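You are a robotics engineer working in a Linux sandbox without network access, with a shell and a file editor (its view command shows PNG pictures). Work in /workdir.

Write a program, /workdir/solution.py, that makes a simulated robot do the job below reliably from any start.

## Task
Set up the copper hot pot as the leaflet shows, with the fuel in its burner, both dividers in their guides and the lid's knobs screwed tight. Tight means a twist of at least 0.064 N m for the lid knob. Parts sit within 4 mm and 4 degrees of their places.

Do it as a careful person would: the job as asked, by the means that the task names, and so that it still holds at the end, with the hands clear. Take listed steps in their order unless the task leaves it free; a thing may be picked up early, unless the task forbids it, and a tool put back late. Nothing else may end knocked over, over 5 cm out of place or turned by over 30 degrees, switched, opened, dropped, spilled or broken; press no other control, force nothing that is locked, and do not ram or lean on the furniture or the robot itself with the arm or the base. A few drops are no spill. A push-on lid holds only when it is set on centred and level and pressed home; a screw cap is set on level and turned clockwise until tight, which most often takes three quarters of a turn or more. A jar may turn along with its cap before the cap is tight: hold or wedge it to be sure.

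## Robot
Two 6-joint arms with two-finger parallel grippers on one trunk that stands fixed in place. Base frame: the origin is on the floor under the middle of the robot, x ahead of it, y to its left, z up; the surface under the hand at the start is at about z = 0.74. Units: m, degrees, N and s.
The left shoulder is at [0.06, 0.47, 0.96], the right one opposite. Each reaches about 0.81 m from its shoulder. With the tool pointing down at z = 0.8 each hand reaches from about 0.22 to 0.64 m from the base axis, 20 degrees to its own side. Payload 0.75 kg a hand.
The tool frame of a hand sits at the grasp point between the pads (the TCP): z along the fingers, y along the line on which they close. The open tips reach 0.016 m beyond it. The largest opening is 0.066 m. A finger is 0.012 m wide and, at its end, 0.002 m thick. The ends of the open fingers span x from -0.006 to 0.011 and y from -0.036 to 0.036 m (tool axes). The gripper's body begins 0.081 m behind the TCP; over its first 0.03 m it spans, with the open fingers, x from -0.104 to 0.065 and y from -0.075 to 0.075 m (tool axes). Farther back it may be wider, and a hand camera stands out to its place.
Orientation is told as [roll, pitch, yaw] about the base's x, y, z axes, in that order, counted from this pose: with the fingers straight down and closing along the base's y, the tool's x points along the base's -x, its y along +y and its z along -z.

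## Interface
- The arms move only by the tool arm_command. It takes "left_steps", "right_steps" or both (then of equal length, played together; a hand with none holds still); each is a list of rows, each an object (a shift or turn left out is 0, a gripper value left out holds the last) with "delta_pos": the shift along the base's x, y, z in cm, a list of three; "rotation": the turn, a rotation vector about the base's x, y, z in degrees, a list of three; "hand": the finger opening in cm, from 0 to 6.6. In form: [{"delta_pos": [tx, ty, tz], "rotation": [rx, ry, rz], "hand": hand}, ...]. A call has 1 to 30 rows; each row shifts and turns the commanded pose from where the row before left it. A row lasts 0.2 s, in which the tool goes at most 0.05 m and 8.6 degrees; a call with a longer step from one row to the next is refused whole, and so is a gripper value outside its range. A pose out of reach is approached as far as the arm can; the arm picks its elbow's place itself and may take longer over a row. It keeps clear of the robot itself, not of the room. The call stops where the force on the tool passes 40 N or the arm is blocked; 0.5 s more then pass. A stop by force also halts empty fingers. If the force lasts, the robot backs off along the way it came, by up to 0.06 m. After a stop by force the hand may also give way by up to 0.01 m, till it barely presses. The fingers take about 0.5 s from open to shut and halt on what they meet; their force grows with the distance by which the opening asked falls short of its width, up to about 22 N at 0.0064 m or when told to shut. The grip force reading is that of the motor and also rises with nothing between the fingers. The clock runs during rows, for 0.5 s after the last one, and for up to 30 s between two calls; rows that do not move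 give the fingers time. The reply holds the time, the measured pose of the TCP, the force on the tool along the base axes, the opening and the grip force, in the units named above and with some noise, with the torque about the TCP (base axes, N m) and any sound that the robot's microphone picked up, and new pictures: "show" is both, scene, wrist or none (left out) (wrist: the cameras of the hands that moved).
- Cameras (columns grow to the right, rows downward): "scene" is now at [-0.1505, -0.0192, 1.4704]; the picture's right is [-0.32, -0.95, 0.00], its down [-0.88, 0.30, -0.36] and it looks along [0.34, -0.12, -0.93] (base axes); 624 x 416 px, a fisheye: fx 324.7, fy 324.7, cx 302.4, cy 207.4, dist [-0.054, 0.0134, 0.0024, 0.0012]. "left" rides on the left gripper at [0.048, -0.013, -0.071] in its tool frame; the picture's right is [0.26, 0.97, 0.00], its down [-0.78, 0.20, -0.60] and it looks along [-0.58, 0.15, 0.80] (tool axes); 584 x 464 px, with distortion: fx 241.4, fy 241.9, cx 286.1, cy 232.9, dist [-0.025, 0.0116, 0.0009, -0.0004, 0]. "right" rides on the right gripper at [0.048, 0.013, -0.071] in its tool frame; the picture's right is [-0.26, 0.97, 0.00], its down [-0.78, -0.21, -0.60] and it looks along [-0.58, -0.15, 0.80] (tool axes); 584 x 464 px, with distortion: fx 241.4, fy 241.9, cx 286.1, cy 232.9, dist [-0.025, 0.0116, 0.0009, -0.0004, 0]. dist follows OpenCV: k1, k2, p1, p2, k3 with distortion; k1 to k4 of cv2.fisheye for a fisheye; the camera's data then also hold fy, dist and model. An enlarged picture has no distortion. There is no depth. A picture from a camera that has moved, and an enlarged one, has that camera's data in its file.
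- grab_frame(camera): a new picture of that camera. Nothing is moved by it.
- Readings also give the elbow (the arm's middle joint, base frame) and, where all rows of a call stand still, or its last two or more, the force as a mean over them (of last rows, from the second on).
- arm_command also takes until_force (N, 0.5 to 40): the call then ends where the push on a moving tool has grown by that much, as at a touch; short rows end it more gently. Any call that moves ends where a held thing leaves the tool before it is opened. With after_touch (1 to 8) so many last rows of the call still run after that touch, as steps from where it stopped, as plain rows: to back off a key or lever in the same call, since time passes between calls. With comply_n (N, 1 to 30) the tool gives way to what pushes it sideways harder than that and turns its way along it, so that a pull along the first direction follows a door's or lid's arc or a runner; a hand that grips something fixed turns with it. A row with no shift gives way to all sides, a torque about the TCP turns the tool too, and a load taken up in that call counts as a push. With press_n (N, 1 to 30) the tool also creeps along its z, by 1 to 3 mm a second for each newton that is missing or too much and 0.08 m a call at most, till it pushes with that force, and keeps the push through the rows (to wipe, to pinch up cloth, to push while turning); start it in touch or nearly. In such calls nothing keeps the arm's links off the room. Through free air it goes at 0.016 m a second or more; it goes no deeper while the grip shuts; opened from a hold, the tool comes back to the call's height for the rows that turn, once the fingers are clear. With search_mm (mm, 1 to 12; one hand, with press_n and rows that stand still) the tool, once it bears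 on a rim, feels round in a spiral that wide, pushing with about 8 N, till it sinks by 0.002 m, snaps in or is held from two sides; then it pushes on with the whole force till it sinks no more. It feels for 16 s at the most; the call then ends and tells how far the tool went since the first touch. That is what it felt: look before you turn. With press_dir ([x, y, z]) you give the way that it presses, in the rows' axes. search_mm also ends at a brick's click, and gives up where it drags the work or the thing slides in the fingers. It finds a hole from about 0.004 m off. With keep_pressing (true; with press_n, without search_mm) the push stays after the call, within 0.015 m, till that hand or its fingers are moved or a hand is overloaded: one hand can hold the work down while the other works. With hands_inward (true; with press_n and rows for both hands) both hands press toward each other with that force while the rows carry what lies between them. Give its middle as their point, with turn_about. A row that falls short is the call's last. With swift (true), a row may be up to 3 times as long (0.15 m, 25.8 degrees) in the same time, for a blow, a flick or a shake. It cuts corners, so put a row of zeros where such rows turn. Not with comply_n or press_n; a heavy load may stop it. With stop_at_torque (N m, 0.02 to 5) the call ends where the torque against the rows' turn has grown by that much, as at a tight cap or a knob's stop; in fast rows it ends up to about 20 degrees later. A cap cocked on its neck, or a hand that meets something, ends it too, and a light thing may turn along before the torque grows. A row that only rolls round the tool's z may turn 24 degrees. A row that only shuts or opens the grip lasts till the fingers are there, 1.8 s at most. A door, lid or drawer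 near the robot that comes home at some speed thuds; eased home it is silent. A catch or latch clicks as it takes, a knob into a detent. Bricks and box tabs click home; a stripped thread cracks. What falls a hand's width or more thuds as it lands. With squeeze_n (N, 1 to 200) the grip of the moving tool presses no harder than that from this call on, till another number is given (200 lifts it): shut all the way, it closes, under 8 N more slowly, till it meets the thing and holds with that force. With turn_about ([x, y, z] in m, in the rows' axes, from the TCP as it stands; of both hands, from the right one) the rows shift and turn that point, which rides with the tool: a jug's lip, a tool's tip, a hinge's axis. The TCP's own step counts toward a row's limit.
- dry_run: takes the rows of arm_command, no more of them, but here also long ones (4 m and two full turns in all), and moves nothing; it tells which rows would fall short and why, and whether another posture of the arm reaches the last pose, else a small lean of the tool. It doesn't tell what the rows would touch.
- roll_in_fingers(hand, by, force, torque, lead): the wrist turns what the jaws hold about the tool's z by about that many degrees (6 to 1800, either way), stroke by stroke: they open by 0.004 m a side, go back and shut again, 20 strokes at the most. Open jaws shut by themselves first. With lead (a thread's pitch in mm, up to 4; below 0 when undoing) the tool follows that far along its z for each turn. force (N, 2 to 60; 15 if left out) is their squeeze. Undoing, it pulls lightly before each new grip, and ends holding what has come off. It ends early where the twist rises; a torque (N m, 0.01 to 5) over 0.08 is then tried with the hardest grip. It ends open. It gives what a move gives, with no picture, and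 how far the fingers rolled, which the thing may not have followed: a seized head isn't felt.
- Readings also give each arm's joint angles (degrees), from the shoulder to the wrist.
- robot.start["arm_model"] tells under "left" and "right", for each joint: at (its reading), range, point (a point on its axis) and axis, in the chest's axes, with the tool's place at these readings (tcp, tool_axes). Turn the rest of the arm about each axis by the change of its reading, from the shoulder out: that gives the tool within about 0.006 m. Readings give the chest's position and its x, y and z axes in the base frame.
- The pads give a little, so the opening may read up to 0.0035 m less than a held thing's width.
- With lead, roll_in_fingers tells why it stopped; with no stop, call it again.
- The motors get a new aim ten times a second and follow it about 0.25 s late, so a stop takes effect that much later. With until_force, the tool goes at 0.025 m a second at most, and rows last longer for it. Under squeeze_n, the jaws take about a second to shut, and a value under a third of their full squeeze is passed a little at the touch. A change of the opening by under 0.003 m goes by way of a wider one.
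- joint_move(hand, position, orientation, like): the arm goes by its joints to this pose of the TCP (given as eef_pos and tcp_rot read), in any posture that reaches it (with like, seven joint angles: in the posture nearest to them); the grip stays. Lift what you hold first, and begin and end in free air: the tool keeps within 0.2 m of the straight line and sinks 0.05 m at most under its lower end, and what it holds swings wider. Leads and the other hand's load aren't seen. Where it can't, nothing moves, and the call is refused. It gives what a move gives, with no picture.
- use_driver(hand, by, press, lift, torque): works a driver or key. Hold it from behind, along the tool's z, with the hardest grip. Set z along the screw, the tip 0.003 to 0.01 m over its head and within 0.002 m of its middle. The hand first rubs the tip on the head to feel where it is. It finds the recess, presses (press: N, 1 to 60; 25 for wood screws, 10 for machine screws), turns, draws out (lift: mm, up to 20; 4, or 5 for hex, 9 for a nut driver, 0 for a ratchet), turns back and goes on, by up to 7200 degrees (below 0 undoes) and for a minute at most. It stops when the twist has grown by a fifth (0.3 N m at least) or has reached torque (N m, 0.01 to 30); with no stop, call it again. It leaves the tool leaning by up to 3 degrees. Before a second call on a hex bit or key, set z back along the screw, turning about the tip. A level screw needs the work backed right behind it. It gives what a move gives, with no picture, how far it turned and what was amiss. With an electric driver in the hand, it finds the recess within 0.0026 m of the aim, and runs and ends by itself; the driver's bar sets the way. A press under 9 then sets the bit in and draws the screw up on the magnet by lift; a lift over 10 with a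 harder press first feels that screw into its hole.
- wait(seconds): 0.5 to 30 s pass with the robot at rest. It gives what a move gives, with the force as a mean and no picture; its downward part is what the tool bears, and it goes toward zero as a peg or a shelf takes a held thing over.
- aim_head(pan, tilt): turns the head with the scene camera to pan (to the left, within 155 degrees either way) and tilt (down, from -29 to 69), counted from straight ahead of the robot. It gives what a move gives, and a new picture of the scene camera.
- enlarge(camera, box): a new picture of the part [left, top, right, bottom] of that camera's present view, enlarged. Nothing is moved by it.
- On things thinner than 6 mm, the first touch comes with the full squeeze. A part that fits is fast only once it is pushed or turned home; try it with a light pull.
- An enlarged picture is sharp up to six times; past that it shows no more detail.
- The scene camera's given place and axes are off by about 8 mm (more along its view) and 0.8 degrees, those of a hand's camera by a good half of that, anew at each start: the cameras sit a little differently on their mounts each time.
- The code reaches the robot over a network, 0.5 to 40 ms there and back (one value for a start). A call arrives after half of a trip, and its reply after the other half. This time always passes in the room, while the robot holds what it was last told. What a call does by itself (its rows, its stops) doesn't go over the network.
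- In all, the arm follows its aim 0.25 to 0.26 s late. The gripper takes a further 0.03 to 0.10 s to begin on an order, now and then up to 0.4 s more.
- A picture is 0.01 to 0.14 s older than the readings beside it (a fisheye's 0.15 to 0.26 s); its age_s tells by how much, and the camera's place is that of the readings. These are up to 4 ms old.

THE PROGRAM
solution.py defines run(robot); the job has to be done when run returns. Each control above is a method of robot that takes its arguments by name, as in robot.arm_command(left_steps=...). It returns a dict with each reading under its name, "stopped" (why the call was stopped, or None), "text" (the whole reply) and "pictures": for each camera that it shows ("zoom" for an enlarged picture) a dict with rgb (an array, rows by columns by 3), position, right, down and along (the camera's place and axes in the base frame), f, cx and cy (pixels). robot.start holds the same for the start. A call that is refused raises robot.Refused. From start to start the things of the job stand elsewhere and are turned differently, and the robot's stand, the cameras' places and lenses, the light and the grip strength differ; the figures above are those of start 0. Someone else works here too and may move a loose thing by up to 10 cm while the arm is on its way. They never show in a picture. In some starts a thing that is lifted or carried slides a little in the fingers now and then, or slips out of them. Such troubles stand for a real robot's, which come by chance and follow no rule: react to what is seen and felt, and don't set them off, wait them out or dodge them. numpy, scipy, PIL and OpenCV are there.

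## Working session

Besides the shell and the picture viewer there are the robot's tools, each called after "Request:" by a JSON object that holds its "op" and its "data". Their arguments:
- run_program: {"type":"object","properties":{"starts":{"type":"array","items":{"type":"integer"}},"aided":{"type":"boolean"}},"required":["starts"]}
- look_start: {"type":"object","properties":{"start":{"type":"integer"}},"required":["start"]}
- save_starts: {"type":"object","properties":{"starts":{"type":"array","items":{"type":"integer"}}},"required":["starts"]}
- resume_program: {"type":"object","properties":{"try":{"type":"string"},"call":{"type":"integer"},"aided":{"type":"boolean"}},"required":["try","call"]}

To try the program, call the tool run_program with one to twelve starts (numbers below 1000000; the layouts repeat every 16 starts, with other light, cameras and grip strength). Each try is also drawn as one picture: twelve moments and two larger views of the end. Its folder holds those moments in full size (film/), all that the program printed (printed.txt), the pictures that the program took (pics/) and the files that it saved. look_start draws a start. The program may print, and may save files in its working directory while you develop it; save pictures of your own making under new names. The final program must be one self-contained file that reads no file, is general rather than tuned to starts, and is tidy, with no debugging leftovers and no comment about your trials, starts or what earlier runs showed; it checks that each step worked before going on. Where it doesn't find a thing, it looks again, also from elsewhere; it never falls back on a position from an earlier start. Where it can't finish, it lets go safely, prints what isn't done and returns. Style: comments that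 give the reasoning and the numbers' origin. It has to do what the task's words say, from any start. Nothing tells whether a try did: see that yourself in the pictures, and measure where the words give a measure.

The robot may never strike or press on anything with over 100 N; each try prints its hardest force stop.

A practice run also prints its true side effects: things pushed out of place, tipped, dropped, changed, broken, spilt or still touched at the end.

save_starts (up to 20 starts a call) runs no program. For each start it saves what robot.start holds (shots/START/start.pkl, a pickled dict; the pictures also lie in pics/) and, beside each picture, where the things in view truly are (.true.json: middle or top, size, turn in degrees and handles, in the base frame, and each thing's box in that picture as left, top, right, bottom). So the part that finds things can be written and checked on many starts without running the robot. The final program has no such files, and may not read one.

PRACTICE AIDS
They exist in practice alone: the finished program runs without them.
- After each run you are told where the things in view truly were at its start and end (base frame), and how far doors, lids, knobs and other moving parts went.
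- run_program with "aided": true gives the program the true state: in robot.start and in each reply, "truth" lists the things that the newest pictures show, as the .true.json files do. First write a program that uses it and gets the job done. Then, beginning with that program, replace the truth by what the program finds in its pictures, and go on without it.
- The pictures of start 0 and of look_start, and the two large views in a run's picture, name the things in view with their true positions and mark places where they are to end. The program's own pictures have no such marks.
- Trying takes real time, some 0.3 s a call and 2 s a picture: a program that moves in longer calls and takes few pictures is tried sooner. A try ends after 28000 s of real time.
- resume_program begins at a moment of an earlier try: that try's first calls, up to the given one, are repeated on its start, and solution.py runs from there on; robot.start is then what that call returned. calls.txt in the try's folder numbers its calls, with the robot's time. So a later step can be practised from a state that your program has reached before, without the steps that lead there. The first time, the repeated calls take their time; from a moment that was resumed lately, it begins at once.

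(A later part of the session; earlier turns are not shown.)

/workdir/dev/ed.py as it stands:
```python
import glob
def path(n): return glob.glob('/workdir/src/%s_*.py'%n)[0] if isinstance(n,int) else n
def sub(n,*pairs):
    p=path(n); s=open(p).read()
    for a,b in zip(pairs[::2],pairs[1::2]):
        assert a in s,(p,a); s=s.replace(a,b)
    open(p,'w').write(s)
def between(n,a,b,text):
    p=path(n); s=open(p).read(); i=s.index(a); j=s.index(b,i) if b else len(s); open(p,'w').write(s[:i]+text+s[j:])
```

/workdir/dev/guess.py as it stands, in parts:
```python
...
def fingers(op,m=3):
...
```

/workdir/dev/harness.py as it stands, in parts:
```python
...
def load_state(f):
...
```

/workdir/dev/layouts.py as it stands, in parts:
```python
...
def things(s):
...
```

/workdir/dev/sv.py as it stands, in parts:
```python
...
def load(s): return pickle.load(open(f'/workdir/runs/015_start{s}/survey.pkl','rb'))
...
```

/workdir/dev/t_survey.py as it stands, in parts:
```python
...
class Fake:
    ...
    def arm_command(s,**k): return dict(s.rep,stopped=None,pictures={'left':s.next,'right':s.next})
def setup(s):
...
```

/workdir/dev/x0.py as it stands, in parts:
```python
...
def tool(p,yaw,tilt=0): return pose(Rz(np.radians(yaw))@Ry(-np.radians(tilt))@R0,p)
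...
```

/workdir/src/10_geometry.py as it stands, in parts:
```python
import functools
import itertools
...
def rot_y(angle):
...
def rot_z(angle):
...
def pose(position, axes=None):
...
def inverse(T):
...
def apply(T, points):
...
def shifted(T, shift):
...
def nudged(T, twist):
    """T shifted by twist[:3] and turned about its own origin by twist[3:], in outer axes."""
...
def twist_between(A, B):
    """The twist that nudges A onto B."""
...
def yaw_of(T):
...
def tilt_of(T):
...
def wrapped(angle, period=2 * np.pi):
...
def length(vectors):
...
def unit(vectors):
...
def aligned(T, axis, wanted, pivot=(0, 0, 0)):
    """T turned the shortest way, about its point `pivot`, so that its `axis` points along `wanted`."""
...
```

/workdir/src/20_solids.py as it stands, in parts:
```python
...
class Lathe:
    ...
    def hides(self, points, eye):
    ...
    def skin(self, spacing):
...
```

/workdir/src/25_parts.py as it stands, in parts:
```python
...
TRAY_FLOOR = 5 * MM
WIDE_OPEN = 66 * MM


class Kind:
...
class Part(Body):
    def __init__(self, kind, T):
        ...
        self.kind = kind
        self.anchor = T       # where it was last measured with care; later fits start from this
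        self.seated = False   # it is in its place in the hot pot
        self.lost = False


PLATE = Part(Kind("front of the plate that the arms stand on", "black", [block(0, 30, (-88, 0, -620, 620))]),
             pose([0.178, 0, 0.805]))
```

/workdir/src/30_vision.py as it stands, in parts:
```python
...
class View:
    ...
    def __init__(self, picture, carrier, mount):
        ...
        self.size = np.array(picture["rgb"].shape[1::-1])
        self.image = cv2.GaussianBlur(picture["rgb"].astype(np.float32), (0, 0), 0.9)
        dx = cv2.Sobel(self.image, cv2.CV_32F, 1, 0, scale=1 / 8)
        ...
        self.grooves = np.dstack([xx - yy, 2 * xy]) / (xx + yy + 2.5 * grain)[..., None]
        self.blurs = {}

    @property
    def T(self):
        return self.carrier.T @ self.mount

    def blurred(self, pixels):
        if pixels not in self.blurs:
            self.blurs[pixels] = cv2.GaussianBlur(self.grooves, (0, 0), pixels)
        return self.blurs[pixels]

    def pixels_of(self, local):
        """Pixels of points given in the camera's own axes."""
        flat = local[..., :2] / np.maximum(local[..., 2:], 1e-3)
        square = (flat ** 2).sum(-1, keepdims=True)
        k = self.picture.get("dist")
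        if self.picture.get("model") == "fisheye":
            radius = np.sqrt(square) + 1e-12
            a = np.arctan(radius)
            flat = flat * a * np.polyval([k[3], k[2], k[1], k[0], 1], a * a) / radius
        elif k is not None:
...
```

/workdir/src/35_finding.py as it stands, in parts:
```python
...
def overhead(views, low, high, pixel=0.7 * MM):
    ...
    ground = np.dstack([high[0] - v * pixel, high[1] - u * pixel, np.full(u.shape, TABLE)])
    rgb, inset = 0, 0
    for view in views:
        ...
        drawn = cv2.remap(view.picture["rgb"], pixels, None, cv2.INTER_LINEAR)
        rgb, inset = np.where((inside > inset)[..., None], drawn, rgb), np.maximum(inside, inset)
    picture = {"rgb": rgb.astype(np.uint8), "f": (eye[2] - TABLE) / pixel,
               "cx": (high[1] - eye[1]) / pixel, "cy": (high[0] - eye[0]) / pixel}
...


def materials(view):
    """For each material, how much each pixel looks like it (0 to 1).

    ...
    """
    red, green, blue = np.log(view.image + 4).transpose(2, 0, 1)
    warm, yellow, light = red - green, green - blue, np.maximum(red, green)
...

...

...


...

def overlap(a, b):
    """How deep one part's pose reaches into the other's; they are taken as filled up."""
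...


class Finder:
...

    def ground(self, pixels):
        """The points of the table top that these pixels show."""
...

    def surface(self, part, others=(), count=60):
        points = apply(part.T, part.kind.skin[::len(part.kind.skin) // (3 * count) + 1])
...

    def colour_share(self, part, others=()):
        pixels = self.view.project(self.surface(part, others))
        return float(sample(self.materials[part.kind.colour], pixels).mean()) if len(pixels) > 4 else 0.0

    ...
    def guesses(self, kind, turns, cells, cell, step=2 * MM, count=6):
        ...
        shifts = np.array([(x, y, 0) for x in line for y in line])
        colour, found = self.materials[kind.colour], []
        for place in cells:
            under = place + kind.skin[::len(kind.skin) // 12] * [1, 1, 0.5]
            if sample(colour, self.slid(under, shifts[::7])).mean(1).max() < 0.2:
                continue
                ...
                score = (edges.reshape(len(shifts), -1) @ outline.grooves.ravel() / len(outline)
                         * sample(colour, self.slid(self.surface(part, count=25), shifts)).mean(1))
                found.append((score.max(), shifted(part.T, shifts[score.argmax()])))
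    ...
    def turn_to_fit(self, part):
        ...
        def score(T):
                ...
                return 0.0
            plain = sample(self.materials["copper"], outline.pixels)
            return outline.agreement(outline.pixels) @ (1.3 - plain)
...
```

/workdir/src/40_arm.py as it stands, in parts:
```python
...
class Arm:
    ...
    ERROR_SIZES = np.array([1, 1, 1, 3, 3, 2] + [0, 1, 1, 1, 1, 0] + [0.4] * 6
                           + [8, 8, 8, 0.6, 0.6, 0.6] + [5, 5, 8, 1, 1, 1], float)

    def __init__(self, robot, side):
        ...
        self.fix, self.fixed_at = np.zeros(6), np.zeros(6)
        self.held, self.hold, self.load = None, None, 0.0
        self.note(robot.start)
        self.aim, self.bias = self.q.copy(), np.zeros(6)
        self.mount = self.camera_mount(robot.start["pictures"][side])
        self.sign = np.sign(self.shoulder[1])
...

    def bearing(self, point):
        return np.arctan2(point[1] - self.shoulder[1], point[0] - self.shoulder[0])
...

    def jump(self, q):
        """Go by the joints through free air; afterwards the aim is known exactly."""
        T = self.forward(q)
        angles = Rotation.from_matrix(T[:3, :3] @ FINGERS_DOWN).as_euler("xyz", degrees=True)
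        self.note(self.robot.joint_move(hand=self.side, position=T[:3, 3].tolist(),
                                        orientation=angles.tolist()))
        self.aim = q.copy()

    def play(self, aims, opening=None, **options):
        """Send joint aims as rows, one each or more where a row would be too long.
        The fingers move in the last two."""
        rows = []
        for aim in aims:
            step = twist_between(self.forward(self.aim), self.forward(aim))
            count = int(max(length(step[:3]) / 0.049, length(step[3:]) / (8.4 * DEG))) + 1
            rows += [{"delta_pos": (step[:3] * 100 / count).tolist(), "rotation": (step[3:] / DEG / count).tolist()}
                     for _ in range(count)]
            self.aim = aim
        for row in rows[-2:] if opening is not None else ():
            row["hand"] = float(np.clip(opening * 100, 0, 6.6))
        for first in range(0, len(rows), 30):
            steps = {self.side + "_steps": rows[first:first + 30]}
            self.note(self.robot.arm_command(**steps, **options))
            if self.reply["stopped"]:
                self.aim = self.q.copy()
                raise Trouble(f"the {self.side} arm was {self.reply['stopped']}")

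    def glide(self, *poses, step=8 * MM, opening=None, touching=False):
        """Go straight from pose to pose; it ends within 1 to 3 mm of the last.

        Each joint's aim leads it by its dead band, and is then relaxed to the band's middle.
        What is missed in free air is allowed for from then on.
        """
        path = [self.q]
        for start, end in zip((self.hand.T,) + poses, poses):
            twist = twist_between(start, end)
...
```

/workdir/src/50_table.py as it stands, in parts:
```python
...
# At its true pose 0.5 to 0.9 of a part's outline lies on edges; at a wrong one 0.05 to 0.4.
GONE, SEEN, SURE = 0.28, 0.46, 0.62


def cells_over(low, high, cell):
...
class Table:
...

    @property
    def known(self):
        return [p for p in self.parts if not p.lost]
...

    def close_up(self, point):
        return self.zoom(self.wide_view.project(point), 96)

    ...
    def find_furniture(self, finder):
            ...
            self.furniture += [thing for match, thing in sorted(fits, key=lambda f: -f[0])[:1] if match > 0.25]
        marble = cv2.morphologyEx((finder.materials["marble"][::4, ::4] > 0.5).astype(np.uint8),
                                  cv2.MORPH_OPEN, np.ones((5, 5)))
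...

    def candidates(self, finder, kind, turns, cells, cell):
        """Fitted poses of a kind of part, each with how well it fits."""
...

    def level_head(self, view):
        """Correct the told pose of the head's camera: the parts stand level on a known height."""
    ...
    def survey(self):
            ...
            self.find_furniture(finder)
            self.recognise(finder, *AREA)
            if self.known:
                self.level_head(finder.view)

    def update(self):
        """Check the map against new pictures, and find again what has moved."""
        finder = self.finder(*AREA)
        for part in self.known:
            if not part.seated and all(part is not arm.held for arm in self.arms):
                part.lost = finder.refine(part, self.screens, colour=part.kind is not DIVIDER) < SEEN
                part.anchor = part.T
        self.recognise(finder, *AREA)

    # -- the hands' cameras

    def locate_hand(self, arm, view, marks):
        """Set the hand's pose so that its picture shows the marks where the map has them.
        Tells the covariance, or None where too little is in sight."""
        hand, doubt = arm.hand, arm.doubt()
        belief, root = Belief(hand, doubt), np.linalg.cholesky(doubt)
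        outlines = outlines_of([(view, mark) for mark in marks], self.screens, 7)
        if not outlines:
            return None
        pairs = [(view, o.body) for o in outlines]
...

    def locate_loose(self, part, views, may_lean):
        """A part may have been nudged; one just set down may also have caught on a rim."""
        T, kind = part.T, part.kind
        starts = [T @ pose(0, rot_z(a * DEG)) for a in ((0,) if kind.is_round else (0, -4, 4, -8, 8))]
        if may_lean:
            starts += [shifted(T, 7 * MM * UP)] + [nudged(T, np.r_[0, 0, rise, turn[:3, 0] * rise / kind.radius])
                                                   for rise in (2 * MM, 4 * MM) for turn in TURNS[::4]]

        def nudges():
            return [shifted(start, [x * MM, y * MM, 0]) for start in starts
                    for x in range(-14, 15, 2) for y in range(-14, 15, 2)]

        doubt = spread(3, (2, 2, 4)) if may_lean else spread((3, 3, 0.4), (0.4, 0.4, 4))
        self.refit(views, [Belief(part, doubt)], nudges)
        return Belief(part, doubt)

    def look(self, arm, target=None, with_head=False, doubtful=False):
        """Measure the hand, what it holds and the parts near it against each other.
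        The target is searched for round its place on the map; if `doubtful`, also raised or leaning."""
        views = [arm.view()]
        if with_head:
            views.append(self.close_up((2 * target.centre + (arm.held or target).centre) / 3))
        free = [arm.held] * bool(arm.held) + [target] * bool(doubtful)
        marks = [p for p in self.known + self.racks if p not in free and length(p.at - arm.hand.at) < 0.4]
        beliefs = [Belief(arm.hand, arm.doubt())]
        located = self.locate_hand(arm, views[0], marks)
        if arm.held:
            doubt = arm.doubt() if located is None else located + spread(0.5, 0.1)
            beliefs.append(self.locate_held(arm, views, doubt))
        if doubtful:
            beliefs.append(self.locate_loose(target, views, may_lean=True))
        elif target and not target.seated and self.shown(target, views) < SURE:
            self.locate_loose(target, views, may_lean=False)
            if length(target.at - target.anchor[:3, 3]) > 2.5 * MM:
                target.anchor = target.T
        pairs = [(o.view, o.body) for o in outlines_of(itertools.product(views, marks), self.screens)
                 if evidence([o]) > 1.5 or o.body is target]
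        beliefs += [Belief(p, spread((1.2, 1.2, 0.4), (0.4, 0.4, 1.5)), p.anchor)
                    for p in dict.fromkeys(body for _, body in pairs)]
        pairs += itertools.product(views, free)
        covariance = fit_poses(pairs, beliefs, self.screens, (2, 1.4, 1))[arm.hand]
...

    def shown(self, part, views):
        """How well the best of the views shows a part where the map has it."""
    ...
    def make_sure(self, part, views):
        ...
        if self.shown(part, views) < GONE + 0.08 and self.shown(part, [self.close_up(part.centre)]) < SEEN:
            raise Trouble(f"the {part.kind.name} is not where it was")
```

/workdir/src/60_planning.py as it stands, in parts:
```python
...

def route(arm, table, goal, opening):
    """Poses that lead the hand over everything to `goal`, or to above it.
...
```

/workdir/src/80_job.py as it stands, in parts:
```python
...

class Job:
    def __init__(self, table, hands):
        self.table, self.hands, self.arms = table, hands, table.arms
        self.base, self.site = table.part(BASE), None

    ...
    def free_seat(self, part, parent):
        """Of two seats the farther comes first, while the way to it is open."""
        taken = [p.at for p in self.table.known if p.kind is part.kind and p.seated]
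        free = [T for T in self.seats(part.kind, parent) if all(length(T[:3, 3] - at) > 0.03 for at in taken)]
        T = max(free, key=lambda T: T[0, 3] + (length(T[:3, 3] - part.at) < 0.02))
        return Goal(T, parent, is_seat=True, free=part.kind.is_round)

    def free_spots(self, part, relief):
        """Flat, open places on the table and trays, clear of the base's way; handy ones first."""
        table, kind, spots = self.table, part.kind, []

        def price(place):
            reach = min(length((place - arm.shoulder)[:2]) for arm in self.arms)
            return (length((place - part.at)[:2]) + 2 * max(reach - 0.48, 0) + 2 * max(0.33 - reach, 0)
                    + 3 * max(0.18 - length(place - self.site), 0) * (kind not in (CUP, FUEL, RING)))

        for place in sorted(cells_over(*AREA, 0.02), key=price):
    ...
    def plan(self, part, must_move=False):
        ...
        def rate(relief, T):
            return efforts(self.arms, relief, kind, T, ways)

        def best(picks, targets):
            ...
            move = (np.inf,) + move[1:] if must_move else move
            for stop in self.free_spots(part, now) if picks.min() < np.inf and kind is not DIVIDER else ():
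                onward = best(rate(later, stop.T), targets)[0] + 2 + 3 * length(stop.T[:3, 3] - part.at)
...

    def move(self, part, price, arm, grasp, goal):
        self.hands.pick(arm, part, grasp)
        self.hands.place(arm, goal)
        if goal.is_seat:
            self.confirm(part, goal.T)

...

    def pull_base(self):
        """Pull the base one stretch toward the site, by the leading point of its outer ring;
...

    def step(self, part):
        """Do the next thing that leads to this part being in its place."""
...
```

```bash
cd /workdir/dev && python - <<'EOF'
import resource,time
from t_survey import *
t=time.time(); r,T,arms,truth,looks=setup(19)
print(resource.getrusage(0).ru_maxrss/1024,time.time()-t)
EOF
sed -n 75,100p /workdir/runs/023_start0/log.txt | cut -c1-150;  cat /workdir/runs/021_start5/printed.txt | tail -5; python - <<'EOF'
import pickle
t=pickle.load(open('/workdir/runs/021_start0/truth_0610.pkl','rb'))
for x in t[:3]: print(x)
EOF
```

```text
403.37890625 33.000998735427856
648    turn tz 0.19 lag 0.82 op 23.8 10.8 yaw -32.2 ([0.874, 0.901], -130.0) -105.0
649    turn tz 0.1 lag 0.66 op 23.8 10.3 yaw -52.4 ([0.874, 0.901], -131.0) -106.0
650    wait {'left_contact_force': [4.8, -9.7, 2.7], 'left_mean force': [5.7, -11.01, 3.42], 'left_torque': [0.31, 0.22, 0.09], 'left_gripper_force': 
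651    grip 31.0 -> 30.8
653    grip 0.0 -> 23.8
653 shut 16 tz 0.0 lag -0.49 op 23.8 13.0 yaw 26.7 ([0.874, 0.901], -128.0) -104.0
654    turn tz 0.16 lag 0.74 op 23.8 12.8 yaw 7.8 ([0.874, 0.901], -129.0) -105.0
655    turn tz 0.11 lag 0.42 op 23.8 13.0 yaw -12.6 ([0.874, 0.901], -130.0) -106.0
656    turn tz 0.15 lag 0.61 op 23.8 13.0 yaw -32.5 ([0.874, 0.901], -130.0) -106.0
657    turn tz 0.11 lag 0.23 op 23.8 12.8 yaw -53.0 ([0.874, 0.901], -132.0) -107.0
658    wait {'left_contact_force': [5.1, -7.7, 2.1], 'left_mean force': [4.74, -8.69, 2.1], 'left_torque': [0.21, -0.02, 0.05], 'left_gripper_force': 
659    grip 31.0 -> 30.8
661    grip 0.0 -> 23.8
661 shut 200 tz 0.04 lag -0.38 op 23.8 22.0 yaw 26.6 ([0.875, 0.902], -130.0) -105.0
662    turn tz 0.19 lag 1.07 op 23.4 21.5 yaw 7.9 ([0.875, 0.902], -131.0) -106.0
663    turn tz 0.26 lag 1.12 op 23.4 21.9 yaw -12.1 ([0.874, 0.901], -130.0) -105.0
664    turn tz 0.21 lag 0.80 op 23.8 21.9 yaw -32.4 ([0.874, 0.901], -132.0) -107.0
665    turn tz 0.14 lag 0.48 op 23.8 21.9 yaw -52.8 ([0.874, 0.901], -133.0) -108.0
666    wait {'left_contact_force': [5.3, -10.7, 3.9], 'left_mean force': [6.37, -11.35, 4.51], 'left_torque': [0.38, 0.05, 0.14], 'left_gripper_force'
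667    grip 31.0 -> 30.4
669   take left knob [386.9 40.1 874.3] 27/0
671    look hand[1.8 3.5 0.3] 0.6d | knob m0.74 d[-2.1 -3.2 0.1]
673    look hand[0.7 1.0 -0.1] 0.4d | knob m0.60 d[0.6 1.2 0.2]
677    settle True 4 [-0.1 0.2 0.3] 0.2d
679    look hand[0.3 0.4 -0.2] 0.4d | knob m0.54 d[0.2 0.3 0.2]
685    settle True 6 [-0.3 0.3 -0.2] 0.1d
  File "/workdir/src/40_arm.py", line 250, in play
    raise Trouble(f"the {self.side} arm was {self.reply['stopped']}")
lib.Trouble: the right arm was stopped in row 12 (right hand): the held thing left the tool; the commanded pose is now the measured one

calls 199 real 638 s cpu 62
{'name': 'hot pot base', 'centre': [0.319, 0.054, 0.747], 'size': [0.16, 0.16, 0.014], 'yaw': -12.0, 'tilt': 0, 'foot_top_z': [0.74, 0.754]}
{'name': 'burner cup', 'centre': [0.32, 0.054, 0.76], 'size': [0.052, 0.052, 0.028], 'yaw': -55.0, 'tilt': 0, 'foot_top_z': [0.746, 0.774]}
{'name': 'fuel tablet', 'centre': [0.32, 0.055, 0.76], 'size': [0.04, 0.04, 0.02], 'yaw': -128.0, 'tilt': 0, 'foot_top_z': [0.75, 0.77]}
```

```bash
cd /workdir/dev && python - <<'EOF'
from harness import *
for d in sorted(glob.glob('/workdir/runs/02[01]_*')+glob.glob('/workdir/runs/019_*')):
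    f=sorted(glob.glob(d+'/state_*'))
    if not f: continue
    try: n,job=load_state(f[-1])
    except Exception as e: print(d,e); continue
    for a in job.arms: print(d[-12:],n,a.side,len(a.sightings),a.errors[24:].round(2),(np.sqrt(np.diag(a.unknown))*a.ERROR_SIZES)[24:].round(2),a.errors[:6].round(1))
EOF
```

```text
s/019_start0 196 left 13 [ 0.03 -0.15  0.83 -0.04 -0.01  0.05] [0.44 0.45 2.89 0.1  0.1  0.89] [-1.1 -0.3  0.1  3.2  0.8  0.3]
s/019_start0 196 right 16 [-0.24  0.27  0.13  0.14 -0.25  0.47] [0.36 0.38 1.84 0.1  0.1  0.9 ] [-0.2  0.4 -0.5 -1.   1.   1.8]
s/019_start2 357 left 31 [ 0.03 -0.02 -0.06 -0.21  0.07 -0.07] [0.39 0.42 1.79 0.09 0.09 0.89] [ 0.3 -0.7  0.  -1.3  0.9 -0.2]
s/019_start2 357 right 11 [-0.27  0.31 -2.82  0.39  0.15 -0.9 ] [0.55 0.56 2.85 0.13 0.12 0.89] [ 0.2 -0.3  0.1 -1.4  0.5 -3.6]
s/019_start5 306 left 29 [-0.17 -0.35  0.79  0.16  0.05  0.3 ] [0.3  0.3  2.68 0.07 0.07 0.89] [-0.1 -0.5 -0.4  3.1 -2.2  1.3]
s/019_start5 306 right 10 [-0.35  0.16 -1.06  0.17 -0.21 -0.35] [0.65 0.69 3.04 0.15 0.14 0.89] [-0.6 -0.1 -0.2  6.   1.  -1.4]
s/021_start0 576 left 41 [-0.06 -0.25  0.06 -0.01  0.    0.05] [0.23 0.21 2.09 0.05 0.06 0.89] [-1.  -0.2  0.2  3.3  0.5  0.4]
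s/021_start0 576 right 38 [-0.15  0.18  0.13  0.11 -0.24  0.49] [0.24 0.25 1.34 0.06 0.07 0.89] [-0.1  0.   0.  -0.9  0.8  1.8]
s/021_start2 271 left 24 [-0.12 -0.02  1.32 -0.05 -0.   -0.06] [0.31 0.31 2.01 0.08 0.08 0.89] [ 0.3  0.1 -0.1 -1.2  0.3 -0.3]
s/021_start2 271 right 14 [-0.13  0.3  -1.43  0.41  0.08 -0.91] [0.51 0.48 2.85 0.12 0.11 0.89] [ 0.2 -0.   0.  -1.4  0.3 -3.6]
s/021_start5 188 left 20 [-0.11 -0.35  0.78  0.1  -0.12  0.33] [0.36 0.36 2.81 0.09 0.09 0.89] [-0.2 -0.  -0.7  3.1 -2.2  1.4]
s/021_start5 188 right 9 [-0.52  0.15 -0.27  0.11 -0.15 -0.35] [0.68 0.71 3.19 0.15 0.15 0.89] [-0.6 -0.  -0.3  5.9  0.9 -1.3]
```

```bash
cd /workdir/dev && cp -r ../src /tmp/src_ctx4 && python - <<'EOF'
from ed import *
# ---- vision: lazy and lean
between(30,'        self.image = cv2.GaussianBlur','    @property\n    def T(self):','''        self.blurs = {}

    @functools.cached_property
    def image(self):
        return cv2.GaussianBlur(self.picture["rgb"].astype(np.float32), (0, 0), 0.9)

    @functools.cached_property
    def grooves(self):
        """The direction of the local edge as a doubled angle, faded out where it is near the grain.
        Shiny metal shows either side of an edge as the brighter one, so the sign is dropped."""
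        grooves, power = 0, 0
        for channel in self.image.transpose(2, 0, 1):
            dx, dy = (cv2.Sobel(channel, cv2.CV_32F, i, 1 - i, scale=1 / 8) for i in (1, 0))
            grooves += np.dstack([dx * dx - dy * dy, 2 * dx * dy])
            power += dx * dx + dy * dy
        grain = max(float(np.percentile(power[::3, ::3], 25)), 0.25)
        grooves /= (power + 2.5 * grain)[..., None]
        return grooves

''')
sub(35,'''"""For each material, how much each pixel looks like it (0 to 1).''','''"""For each material, how much every other pixel looks like it (0 to 1).''',
 'np.log(view.image + 4)','np.log(view.image[::2, ::2] + 4)',
 '''    def ground(self, pixels):''','''    def colour(self, name, pixels):
        return sample(self.materials[name], pixels / 2)

    def ground(self, pixels):''',
 'float(sample(self.materials[part.kind.colour], pixels).mean())','float(self.colour(part.kind.colour, pixels).mean())',
 'colour, found = self.materials[kind.colour], []','found = []',
 'sample(colour, self.slid(under','self.colour(kind.colour, self.slid(under',
 'sample(colour, self.slid(self.surface','self.colour(kind.colour, self.slid(self.surface',
 'sample(self.materials["copper"], outline.pixels)','self.colour("copper", outline.pixels)',
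 '''        rgb, inset = np.where((inside > inset)[..., None], drawn, rgb), np.maximum(inside, inset)
    picture = {"rgb": rgb.astype(np.uint8),''','''        rgb, inset = np.where((inside > inset)[..., None], drawn, rgb), np.maximum(inside, inset)
    picture = {"rgb": rgb,''','rgb, inset = 0, 0','rgb, inset = np.uint8(0), np.float32(0)')
sub(50,'finder.materials["marble"][::4, ::4]','finder.materials["marble"][::2, ::2]')
sub(40,'[5, 5, 8, 1, 1, 1]','[1, 1, 3, 0.5, 0.5, 1]')
EOF
python - <<'EOF'
import resource,time
from t_survey import *
t=time.time(); r,T,arms,truth,looks=setup(19)
print(resource.getrusage(0).ru_maxrss/1024,time.time()-t,[p.kind.name for p in T.parts if p.lost])
EOF
```

```text
278.44140625 27.542728900909424 []
```

```bash
cd /workdir/dev && python - <<'EOF'
from ed import *
sub(30,'self.blurs[pixels] = cv2.GaussianBlur(self.grooves, (0, 0), pixels)','self.blurs = {pixels: cv2.GaussianBlur(self.grooves, (0, 0), pixels)}')

# ---- parts
sub(25,'''        self.anchor = T       # where it was last measured with care; later fits start from this
        self.seated = False   # it is in its place in the hot pot
        self.lost = False
''','''        self.anchor = T         # where it was last measured with care; later fits start from this
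        self.seated = False     # it is in its place in the hot pot
        self.tight = False      # a knob is screwed down
        self.doubtful = False   # it needs a close look
        self.lost = False       # it needs a search
        self.failures = 0

    @property
    def done(self):
        return self.seated and (self.tight or self.kind is not KNOB)

    def put(self, T):
        self.T = self.anchor = T
''')

# ---- arm
sub(40,'''        self.aim, self.bias = self.q.copy(), np.zeros(6)
''','''        self.aim, self.aim_is_exact, self.bias = self.q.copy(), False, np.zeros(6)
''')
between(40,'    def jump(self, q):','    def glide(','''    def jump(self, q):
        """Go by the joints through free air. Rows count from the last aim, so this is the way
        to get to know that exactly."""
        T = self.forward(q)
        angles = Rotation.from_matrix(T[:3, :3] @ FINGERS_DOWN).as_euler("xyz", degrees=True)
        try:
            self.note(self.robot.joint_move(hand=self.side, position=T[:3, 3].tolist(), orientation=angles.tolist(),
                                            like=list(self.reply[self.side + "_joint angles"])))
            self.aim, self.aim_is_exact = q.copy(), True
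        except self.robot.Refused:
            self.play([q])

    def play(self, aims, opening=None, **options):
        """Send joint aims as rows, one each or more where a row would be too long.
        The fingers move in the last two."""
        rows = []
        for aim in aims:
            step = twist_between(self.forward(self.aim), self.forward(aim))
            count = int(max(length(step[:3]) / 0.049, length(step[3:]) / (8.4 * DEG))) + 1
            rows += [{"delta_pos": (step[:3] * 100 / count).tolist(), "rotation": (step[3:] / DEG / count).tolist()}
                     for _ in range(count)]
            self.aim = aim
        for row in rows[-2:] if opening is not None else ():
            row["hand"] = float(np.clip(opening * 100, 0, 6.6))
        for first in range(0, len(rows), 30):
            steps = {self.side + "_steps": rows[first:first + 30]}
            self.note(self.robot.arm_command(**steps, **options))
            if stopped := self.reply["stopped"]:
                self.aim, self.aim_is_exact = self.q.copy(), False
                if self.held or "left the tool" not in stopped:
                    raise Trouble(f"the {self.side} arm was {stopped}")
                # An empty hand that brushed a part and left it may simply go on.
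                return self.play(aims[int(length(np.array(aims) - self.q).argmin()):], opening, **options)

''')

# ---- finding
sub(35,'''def overlap(a, b):''','''def stances(kind):
    """The axes in which a part may have come to lie, some 7 mm apart at its rim.
    The wide ones only lean; they do not turn over."""
    step = min(7 * MM / kind.radius, 18 * DEG)
    most = 36 * DEG if kind.radius > 0.05 else 76 * DEG if kind is DIVIDER else np.pi
    firsts = [np.eye(3)]
    if kind is DIVIDER:    # flat on its face, turned any way
        firsts = [turn[:3, :3] @ rot([90 * DEG, 0, 0]) for turn in TURNS]
    return [rot_z(way) @ rot_y(tilt) @ rot_z(-way) @ first
            for tilt in np.linspace(0, most, 2 * round(most / step / 2) + 1)
            for way in np.linspace(0, 2 * np.pi, int(2 * np.pi * np.sin(tilt) / step) + 1, endpoint=False)
            for first in firsts]


def overlap(a, b):''',
'''    def surface(self, part''','''    def overlook(self, bodies, others):
        """Wipe out the edges that these bodies explain."""
        mask = np.zeros(self.view.grooves.shape[:2], np.uint8)
        for outline in outlines_of([(self.view, body) for body in bodies], others, gap=4):
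            ends = outline.pixels[:, None] + [[-2], [2]] * outline.along[:, None]
            cv2.polylines(mask, np.round(ends).astype(np.int32), False, 1, 2)
        self.view.grooves[mask > 0] = 0
        self.view.blurs = {}

    def surface(self, part''')

# ---- table
between(50,'    def candidates(self','    def level_head(','''    def candidates(self, finder, kind, cells):
        """Fitted poses of a kind of part standing upright, each with how well it fits."""
        if kind is DIVIDER:    # their mirror-like faces show less well than others
            slots = [Part(kind, rack.T @ slot) for rack in self.racks for slot in RACK_SLOTS]
            return [(finder.refine(guess, self.screens, colour=False) + 0.1, guess) for guess in slots]
        fits = []
        for guess in finder.guesses(kind, [np.eye(3)], [self.floor_at(cell) for cell in cells], CELL, count=8):
            if all(length(guess.centre - other.centre) > 4 * MM for _, other in fits):
                guess.T = pose(self.floor_at(guess.centre))
                if kind in (POT, LID):
                    finder.refine(guess, self.screens, (6, 4, 2))
                    finder.turn_to_fit(guess)
                fits.append((finder.refine(guess, self.screens, (5, 3, 2, 1.5)), guess))
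        return fits

    def fallen_candidates(self, finder, kind, cells):
        """Fitted poses of a kind of part lying any way, on the table or on other things.
        One picture tells no depth, so each guess is slid along its line of sight till it lands."""
        relief, fits = Relief(self.obstacles()), []
        places = [self.floor_at(cell) for cell in cells]
        for cell in cells:
            spots = np.array(cells_over(cell - CELL / 2, cell + CELL / 2, CELL / 6))
            rise = np.percentile(relief.grown[relief.cells(spots), 0], 70) - TABLE
            places += [cell + rise * UP] * bool(rise > 35 * MM)
        for guess in finder.guesses(kind, stances(kind), places, CELL, 2.5 * MM, count=20):
            ray = unit(guess.centre - finder.view.T[:3, 3])
            poses = [shifted(guess.T, far * ray) for far in np.arange(-0.06, 0.06, 1.5 * MM)]
            sunk = np.array([relief.lifts(apply(T, kind.skin))[0] > relief.CELL for T in poses])
            for landing in np.nonzero(sunk[1:] & ~sunk[:-1])[0]:
                part = Part(kind, poses[landing])
                if kind in (POT, LID):
                    finder.refine(part, self.screens, (6, 4, 2), tilt=5)
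                    finder.turn_to_fit(part)
                fits.append((finder.refine(part, self.screens, (5, 3, 2, 1.5), tilt=5) - 0.05, part))
        return fits

    def is_clear(self, guess):
        return all(overlap(guess, other) < 5 * MM and length(guess.centre - other.centre) > 10 * MM
                   for other in self.known)

    def recognise(self, finder):
        """Look for the lost parts, standing upright; the large ones first, since their
        rings and holes look like the small ones."""
        for large in (True, False):
            kinds = dict.fromkeys(p.kind for p in self.parts if p.lost and (p.kind.radius > 0.05) == large)
            fits = [fit for kind in kinds for fit in self.candidates(finder, kind, cells_over(*AREA, CELL))]
            for match, guess in sorted(fits, key=lambda fit: -fit[0]):
                part = next((p for p in self.parts if p.lost and p.kind is guess.kind), None)
                if part and match > SEEN and self.is_clear(guess):
                    part.put(guess.T)
                    part.lost = False

    def whereabouts(self, finder, kind, cells):
        """The few poses in these cells at which a lost part may be, the likeliest first."""
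        fits = [fit for fit in self.candidates(finder, kind, cells) if self.is_clear(fit[1])]
        if all(match < SURE + 0.1 for match, _ in fits):
            fits += self.fallen_candidates(finder, kind, cells)
        best = []
        for match, guess in sorted(fits, key=lambda fit: -fit[0]):
            if match > GONE + 0.08 and all(length(guess.centre - other.centre) > 8 * MM for other in best):
                best.append(guess)
        return [guess.T for guess in best[:2]]

''')
sub(50,'self.recognise(finder, *AREA)\n            if self.known','self.recognise(finder)\n            if self.known',
'GONE, SEEN, SURE = 0.28, 0.46, 0.62\n','GONE, SEEN, SURE = 0.28, 0.46, 0.62\nCELL = 0.06    # within a square this wide, a part looks much the same\n',
'''    def close_up(self, point):
        return self.zoom(self.wide_view.project(point), 96)''','''    def close_up(self, point):
        return self.zoom(self.wide_view.project(point), 104)''')
between(50,'    def update(self):',"    # -- the hands' cameras",'''    def update(self):
        """Check the map against new pictures. What is built so far is followed as one piece; a loose
        part that is in plain view and yet does not show becomes doubtful."""
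        finder = self.finder(*AREA)
        view = finder.view
        outlines = outlines_of([(view, part) for part in self.stack], self.screens)
        if outlines and matched(outlines) < SEEN:
            columns, rows = likely_shifts(outlines, 0.11 / finder.pixel, 1)[0]
            for part in self.stack:
                part.put(shifted(part.anchor, -finder.pixel * np.array([rows, columns, 0])))
                if Outline(view, part, self.screens).match() > GONE:
                    finder.refine(part, self.screens, tilt=0.3)
                    part.put(part.T)
        for part in self.known:
            outline = Outline(view, part, self.screens)
            if not part.seated and len(outline) > 0.4 * len(Outline(view, part)) and outline.match() < GONE + 0.04:
                part.doubtful = True

''')
between(50,'    def locate_loose(','    def shown(','''    def locate_loose(self, part, views, may_lean):
        """A part may have been nudged. One just set down may also have caught on a rim, and one
        that only the head has seen may be nearer or farther."""
        T, kind = part.T, part.kind
        starts = [T @ pose(0, rot_z(a * DEG)) for a in ((0,) if kind.is_round else (0, -4, 4, -8, 8))]
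        if may_lean:
            starts += [shifted(T, 7 * MM * UP)] + [nudged(T, np.r_[0, 0, rise, turn[:3, 0] * rise / kind.radius])
                                                   for rise in (2 * MM, 4 * MM) for turn in TURNS[::4]]

        def nudges():
            poses = [shifted(start, [x * MM, y * MM, 0]) for start in starts
                     for x in range(-14, 15, 2) for y in range(-14, 15, 2)]
            ray = unit(T[:3, 3] - self.head.at)
            return poses + [shifted(T, far * MM * ray) for far in range(-30, 31, 2) if may_lean]

        lean = 2 if tilt_of(T) < 5 * DEG else 5
        doubt = spread(3, (lean, lean, 4)) if may_lean else spread((3, 3, 0.4), (0.4, 0.4, 4))
        self.refit(views, [Belief(part, doubt)], nudges)
        return Belief(part, doubt)

    def locate_turns(self, views):
        """Screwing drags the lid and even the pot round. The pot's turn shows in its handles,
        the lid's in its knobs."""
        pot, lid = self.part(POT), self.part(LID)
        handles = Body(pot.T, pot.solids[1:], pot.middle, pot.span)
        outlines = outlines_of([(view, handles) for view in views], self.screens, gap=2)
        if outlines:
            turns = [pot.T @ pose(0, rot_z(a * DEG)) for a in np.arange(-15, 15, 0.5)]
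            pot.T = likely_poses(outlines, turns)[0]
            fit_poses([(view, pot) for view in views], [Belief(pot, spread(0.7, (0.2, 0.2, 1)))], self.screens)
            pot.put(pot.T)
        knobs = [part for part in self.stack if part.kind is KNOB]
        for knob in knobs:
            if self.shown(knob, views) < SURE:
                self.locate_loose(knob, views, may_lean=False)
            knob.put(knob.T)
        across = apply(inverse(lid.T), knobs[0].at) - apply(inverse(lid.T), (knobs + [lid])[1].at)
        lid.put(lid.T @ pose(0, rot_z(wrapped(np.arctan2(-across[0], across[1]), np.pi))))

    def look(self, arm, target=None, with_head=False, doubtful=False):
        """Measure the hand, what it holds and the parts near it against each other.
        The target is searched for round its place on the map; if `doubtful`, also raised or leaning."""
        views = [arm.view()]
        if with_head:
            views.append(self.close_up((2 * target.centre + (arm.held or target).centre) / 3))
        free = [arm.held] * bool(arm.held) + [target] * bool(doubtful)
        marks = [p for p in self.known + self.racks if p not in free and length(p.at - arm.hand.at) < 0.4]
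        beliefs = [Belief(arm.hand, arm.doubt())]
        located = self.locate_hand(arm, views[0], marks)
        if arm.held:
            doubt = arm.doubt() if located is None else located + spread(0.5, 0.1)
            beliefs.append(self.locate_held(arm, views, doubt))
        if doubtful:
            beliefs.append(self.locate_loose(target, views, may_lean=True))
        elif target and not target.seated and self.shown(target, views) < SURE:
            self.locate_loose(target, views, may_lean=False)
            if length(target.at - target.anchor[:3, 3]) > 2.5 * MM:
                target.put(target.T)
        pairs = [(o.view, o.body) for o in outlines_of(itertools.product(views, marks), self.screens)
                 if evidence([o]) > 1.5 + 0.03 * len(o) or (o.body is target and not target.seated)]
        seen = dict.fromkeys(body for _, body in pairs)
        for part in marks:
            if part in seen:
                sway = 0.8 if part.seated else 1.2
                beliefs.append(Belief(part, spread((sway, sway, 0.4), (0.4, 0.4, 1.5)), part.anchor))
            elif part.seated:
                part.T = part.anchor
        pairs += itertools.product(views, free)
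        covariance = fit_poses(pairs, beliefs, self.screens, (2, 1.4, 1))[arm.hand]
        if arm.held:
            arm.hold = inverse(arm.hand.T) @ arm.held.T
        if located is not None or (with_head and arm.held):
            arm.learn(covariance)
        arm.note(arm.reply)
        return views

''')
sub(50,'''< SEEN:
            raise Trouble(f"the {part.kind.name} is not where it was")''','''< SEEN:
            part.doubtful = True
            raise Trouble(f"the {part.kind.name} is not where it was")''')

# ---- planning: viewpoints
sub(60,'''def route(arm''','''def viewpoint(arms, table, part):
    """An arm, and a pose from which its camera sees a part well and from another side than the head's."""
    relief, options = Relief(table.obstacles()), []
    points = apply(part.T, part.kind.skin[::len(part.kind.skin) // 30])
    near = [body for body in table.obstacles(but=part) if length(body.at - part.at) < 0.25]
    sight = unit((part.at - table.head.at) * [1, 1, 0])
    for arm, yaw, tilt, (back, up) in itertools.product(arms, range(-120, 121, 20), (5, 25, 45), ((90, 30), (50, 70))):
        heading = rot_z(yaw * DEG)[:, 0]
        T = tool_pose(part.centre - (back * MM + 0.7 * part.kind.radius) * heading + up * MM * UP, yaw * DEG, tilt * DEG)
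        rise = max(relief.lifts(np.vstack([apply(T, finger_skin(66)), arm_skin(arm, T)]))[-1] + 20 * MM, 0)
        T = shifted(T, rise * UP)
        camera = T @ arm.mount
        aside = np.arccos(unit(apply(inverse(camera), part.centre))[2])
        price = arm.strain(T) + rise / 0.06 + abs(heading @ sight) + (aside / (30 * DEG)) ** 4 + 1.5 * arm.is_resting
        if price < min((option[0] for option in options), default=np.inf):
            hand = Body(T, finger_blocks(66), arm.hand.middle, arm.hand.span)
            hidden = np.any([body.hides(points, camera[:3, 3]) for body in near + [hand]], 0).mean()
            options.append((price + 3 * hidden, arm, T))
    if not options:
        raise Trouble(f"the {part.kind.name} is out of reach")
    return min(options, key=lambda option: option[0])[1:]


def route(arm''')
sub(40,'''    def bearing(self, point):''','''    @property
    def is_resting(self):
        return np.abs(self.q - self.rest).max() < 8 * DEG

    def bearing(self, point):''')
EOF
cat > /workdir/src/70_handling.py <<'EOF'


# ---------------------------------------------------------------- picking and placing

STROKE = 70 * DEG    # the fingers have this much room to turn a knob beside the chimney


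class Goal:
    """A pose for a part: on the table, or riding on the part `parent`.
    depth, play and drop are as for a Kind."""

    def __init__(self, T, parent=None, free=True, depth=0.0, play=6 * MM, drop=0.0):
        self.parent, self.depth, self.play, self.drop = parent, depth, play, drop
        self.free = free    # the part may be turned any way about its axis
        self.local = inverse(parent.T) @ T if parent else T

    @property
    def T(self):
        return self.parent.T @ self.local if self.parent else self.local


def way_out(part, tool):
    """The direction in which open fingers slide off a part, and how far it is till they are clear."""
    out = unit(UP - tool[:3, 1] * tool[2, 1])
    return out, ((apply(part.T, part.kind.skin) - apply(tool, TIP)) @ out).max()


class Hands:
    """The arms at work. Every approach is made in stages, with a look after each."""

    def __init__(self, table):
        self.table, self.arms = table, table.arms

    def go(self, arm, goal, opening=None):
        """Take the hand to `goal`, or to as low over it as is safe, and set the fingers there."""
        poses = route(arm, self.table, goal, max(arm.opening, opening or 0))
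        arm.glide(*poses, step=(26 if arm.held else 40) * MM, opening=opening)

    def rest(self, but=None):
        for arm in self.arms:
            if arm is not but and not arm.is_resting:
                self.go(arm, arm.true_pose(arm.rest))
                if not arm.aim_is_exact:
                    arm.jump(arm.rest)

    def travel(self, arm, goal, opening=None):
        self.rest(but=arm)
        self.go(arm, goal, opening)

    def calibrate(self, arm):
        """Look at the table from five postures, to learn the errors of the arm's readings."""
        for x, y, z, yaw, tilt in ((0.30, 0.40, 0.96, -10, -10), (0.36, 0.30, 0.94, -70, -10),
                                   (0.33, 0.10, 0.92, -10, 0), (0.38, 0.04, 0.92, -50, 20),
                                   (0.38, 0.20, 0.94, 50, 0)):
            self.travel(arm, tool_pose([x, y * arm.sign, z], yaw * arm.sign * DEG, tilt * DEG))
            self.table.look(arm)
        if len(arm.sightings) < 3:
            raise Trouble(f"the {arm.side} hand's camera does not recognise the table")

    def inspect(self, part):
        """Measure a part with a hand's camera and the head's together. It is lost unless both show it."""
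        part.doubtful, part.lost = False, False
        try:
            arm, T = viewpoint(self.arms, self.table, part)
            self.travel(arm, T, WIDE_OPEN)
            views = self.table.look(arm, part, with_head=True, doubtful=True)
        finally:
            part.lost = True
        outlines = outlines_of([(view, part) for view in views], self.table.screens)
        part.lost = matched(outlines) < SEEN - 0.04 or any(len(o) > 25 and o.match() < GONE for o in outlines)
        part.put(part.T)
        return views

    def reach_round(self, arm, part, grasp):
        """Bring the open fingers round a part."""
        table = self.table
        out, top = way_out(part, part.T @ grasp)

        def over(height):
            return shifted(part.T @ grasp, height * out)

        self.travel(arm, over(top + 35 * MM), part.kind.opening)
        table.make_sure(part, table.look(arm, part))
        arm.glide(over(top + 7 * MM))
        table.make_sure(part, table.look(arm, part))
        arm.settle(over(top + 6 * MM), across=1, up=3, turn=1.5)
        arm.glide(over(1.5 * MM), step=4 * MM)
        table.look(arm, part)
        arm.settle(over(0), across=0.7, up=0.9, turn=0.8)
        if length(apply(arm.hand.T, TIP) - apply(over(0), TIP)) > 3.5 * MM:
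            raise Trouble(f"the fingers do not get round the {part.kind.name}")

    def take_hold(self, arm, part, grasp):
        kind = part.kind
        part.doubtful = True    # until it has been set down and looked at
        self.reach_round(arm, part, grasp)
        arm.grip(0, squeeze_n=200)
        if abs(arm.opening - kind.width) > min(3 * MM, 0.6 * kind.width):
            arm.grip(kind.opening)
            raise Trouble(f"the fingers missed the {kind.name}")
        hold = inverse(arm.hand.T) @ part.T
        arm.held, arm.hold = part, shifted(hold, -apply(hold @ grasp, TIP) * [0, 1, 0])    # the pads centre it
        part.seated = False

    def holds(self, arm):
        return arm.opening > 0.4 * arm.held.kind.width

    def check_hold(self, arm):
        if not self.holds(arm):
            raise Trouble(f"the {arm.held.kind.name} has slipped out of the fingers")

    def pick(self, arm, part, grasp):
        self.take_hold(arm, part, grasp)
        arm.load, arm.picked_at = part.kind.weight, arm.hand.T
        arm.glide(shifted(arm.hand.T, 20 * MM * UP), step=4 * MM)
        self.check_hold(arm)
        self.table.look(arm)

    def let_go(self, arm):
        """Take the strain off the arm, open the fingers and draw them up past the part."""
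        part = arm.held
        arm.held, arm.load = None, 0.0
        arm.relax()
        arm.grip(part.kind.opening)
        out, top = way_out(part, arm.hand.T)
        arm.glide(shifted(arm.hand.T, (top + 15 * MM) * out), step=5 * MM)

    def touch_down(self, arm, T):
        """Lower the hand to T, and on in steps of 3 mm (about 3 N) till it no longer follows."""
        for beyond in (1.5, 4.5, 7.5):
            before = arm.hand.at[2]
            arm.glide(shifted(T, -beyond * MM * UP), step=2.5 * MM, touching=True)
            behind = (arm.hand.at[2] - T[2, 3]) / MM + beyond
            if behind > 6 or (behind > 2.5 and before - arm.hand.at[2] < 1.2 * MM):
                break

    def best_turn(self, arm, relief, goal):
        """The easiest turn in which the held part can be set down at a goal, or None."""
        turns = TURNS if goal.free else TURNS[::12]
        T = shifted(goal.T, (goal.drop + 2 * MM) * UP)
        prices = [effort(arm, relief, arm.held.kind, T @ turn, inverse(arm.hold), GIVE / 2) for turn in turns]
        return turns[int(np.argmin(prices))] if min(prices) < np.inf else None

    def lower(self, arm, goal):
        """Carry the held part to a goal and lower it in; the fingers keep their hold."""
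        part, table = arm.held, self.table
        kind, depth, play = part.kind, goal.depth, goal.play
        turn = self.best_turn(arm, Relief(table.obstacles(but=part)), goal)
        if turn is None:
            raise Trouble(f"the {kind.name} cannot be set down as it is held")

        def over(height, aside=0.0):
            return shifted(goal.T @ pose([0, aside, 0]) @ turn @ inverse(arm.hold), height * UP)

        def look():
            self.check_hold(arm)
            table.look(arm, goal.parent, with_head=goal.parent is not None)

        def line_up(height, aside=0.0):
            arm.glide(over(height, aside), step=5 * MM)
            for _ in range(4):
                look()
                miss = twist_between(part.T, over(height, aside) @ arm.hold)
                if length(miss[:2]) < play / 3 and length(miss[3:5 if goal.free else 6]) < 1.3 * DEG:
                    break
                arm.settle(over(height, aside), play / 4 / MM, up=1.5, turn=0.8, point=arm.hold[:3, 3], pulses=8)

        self.travel(arm, over(depth + 15 * MM))
        look()
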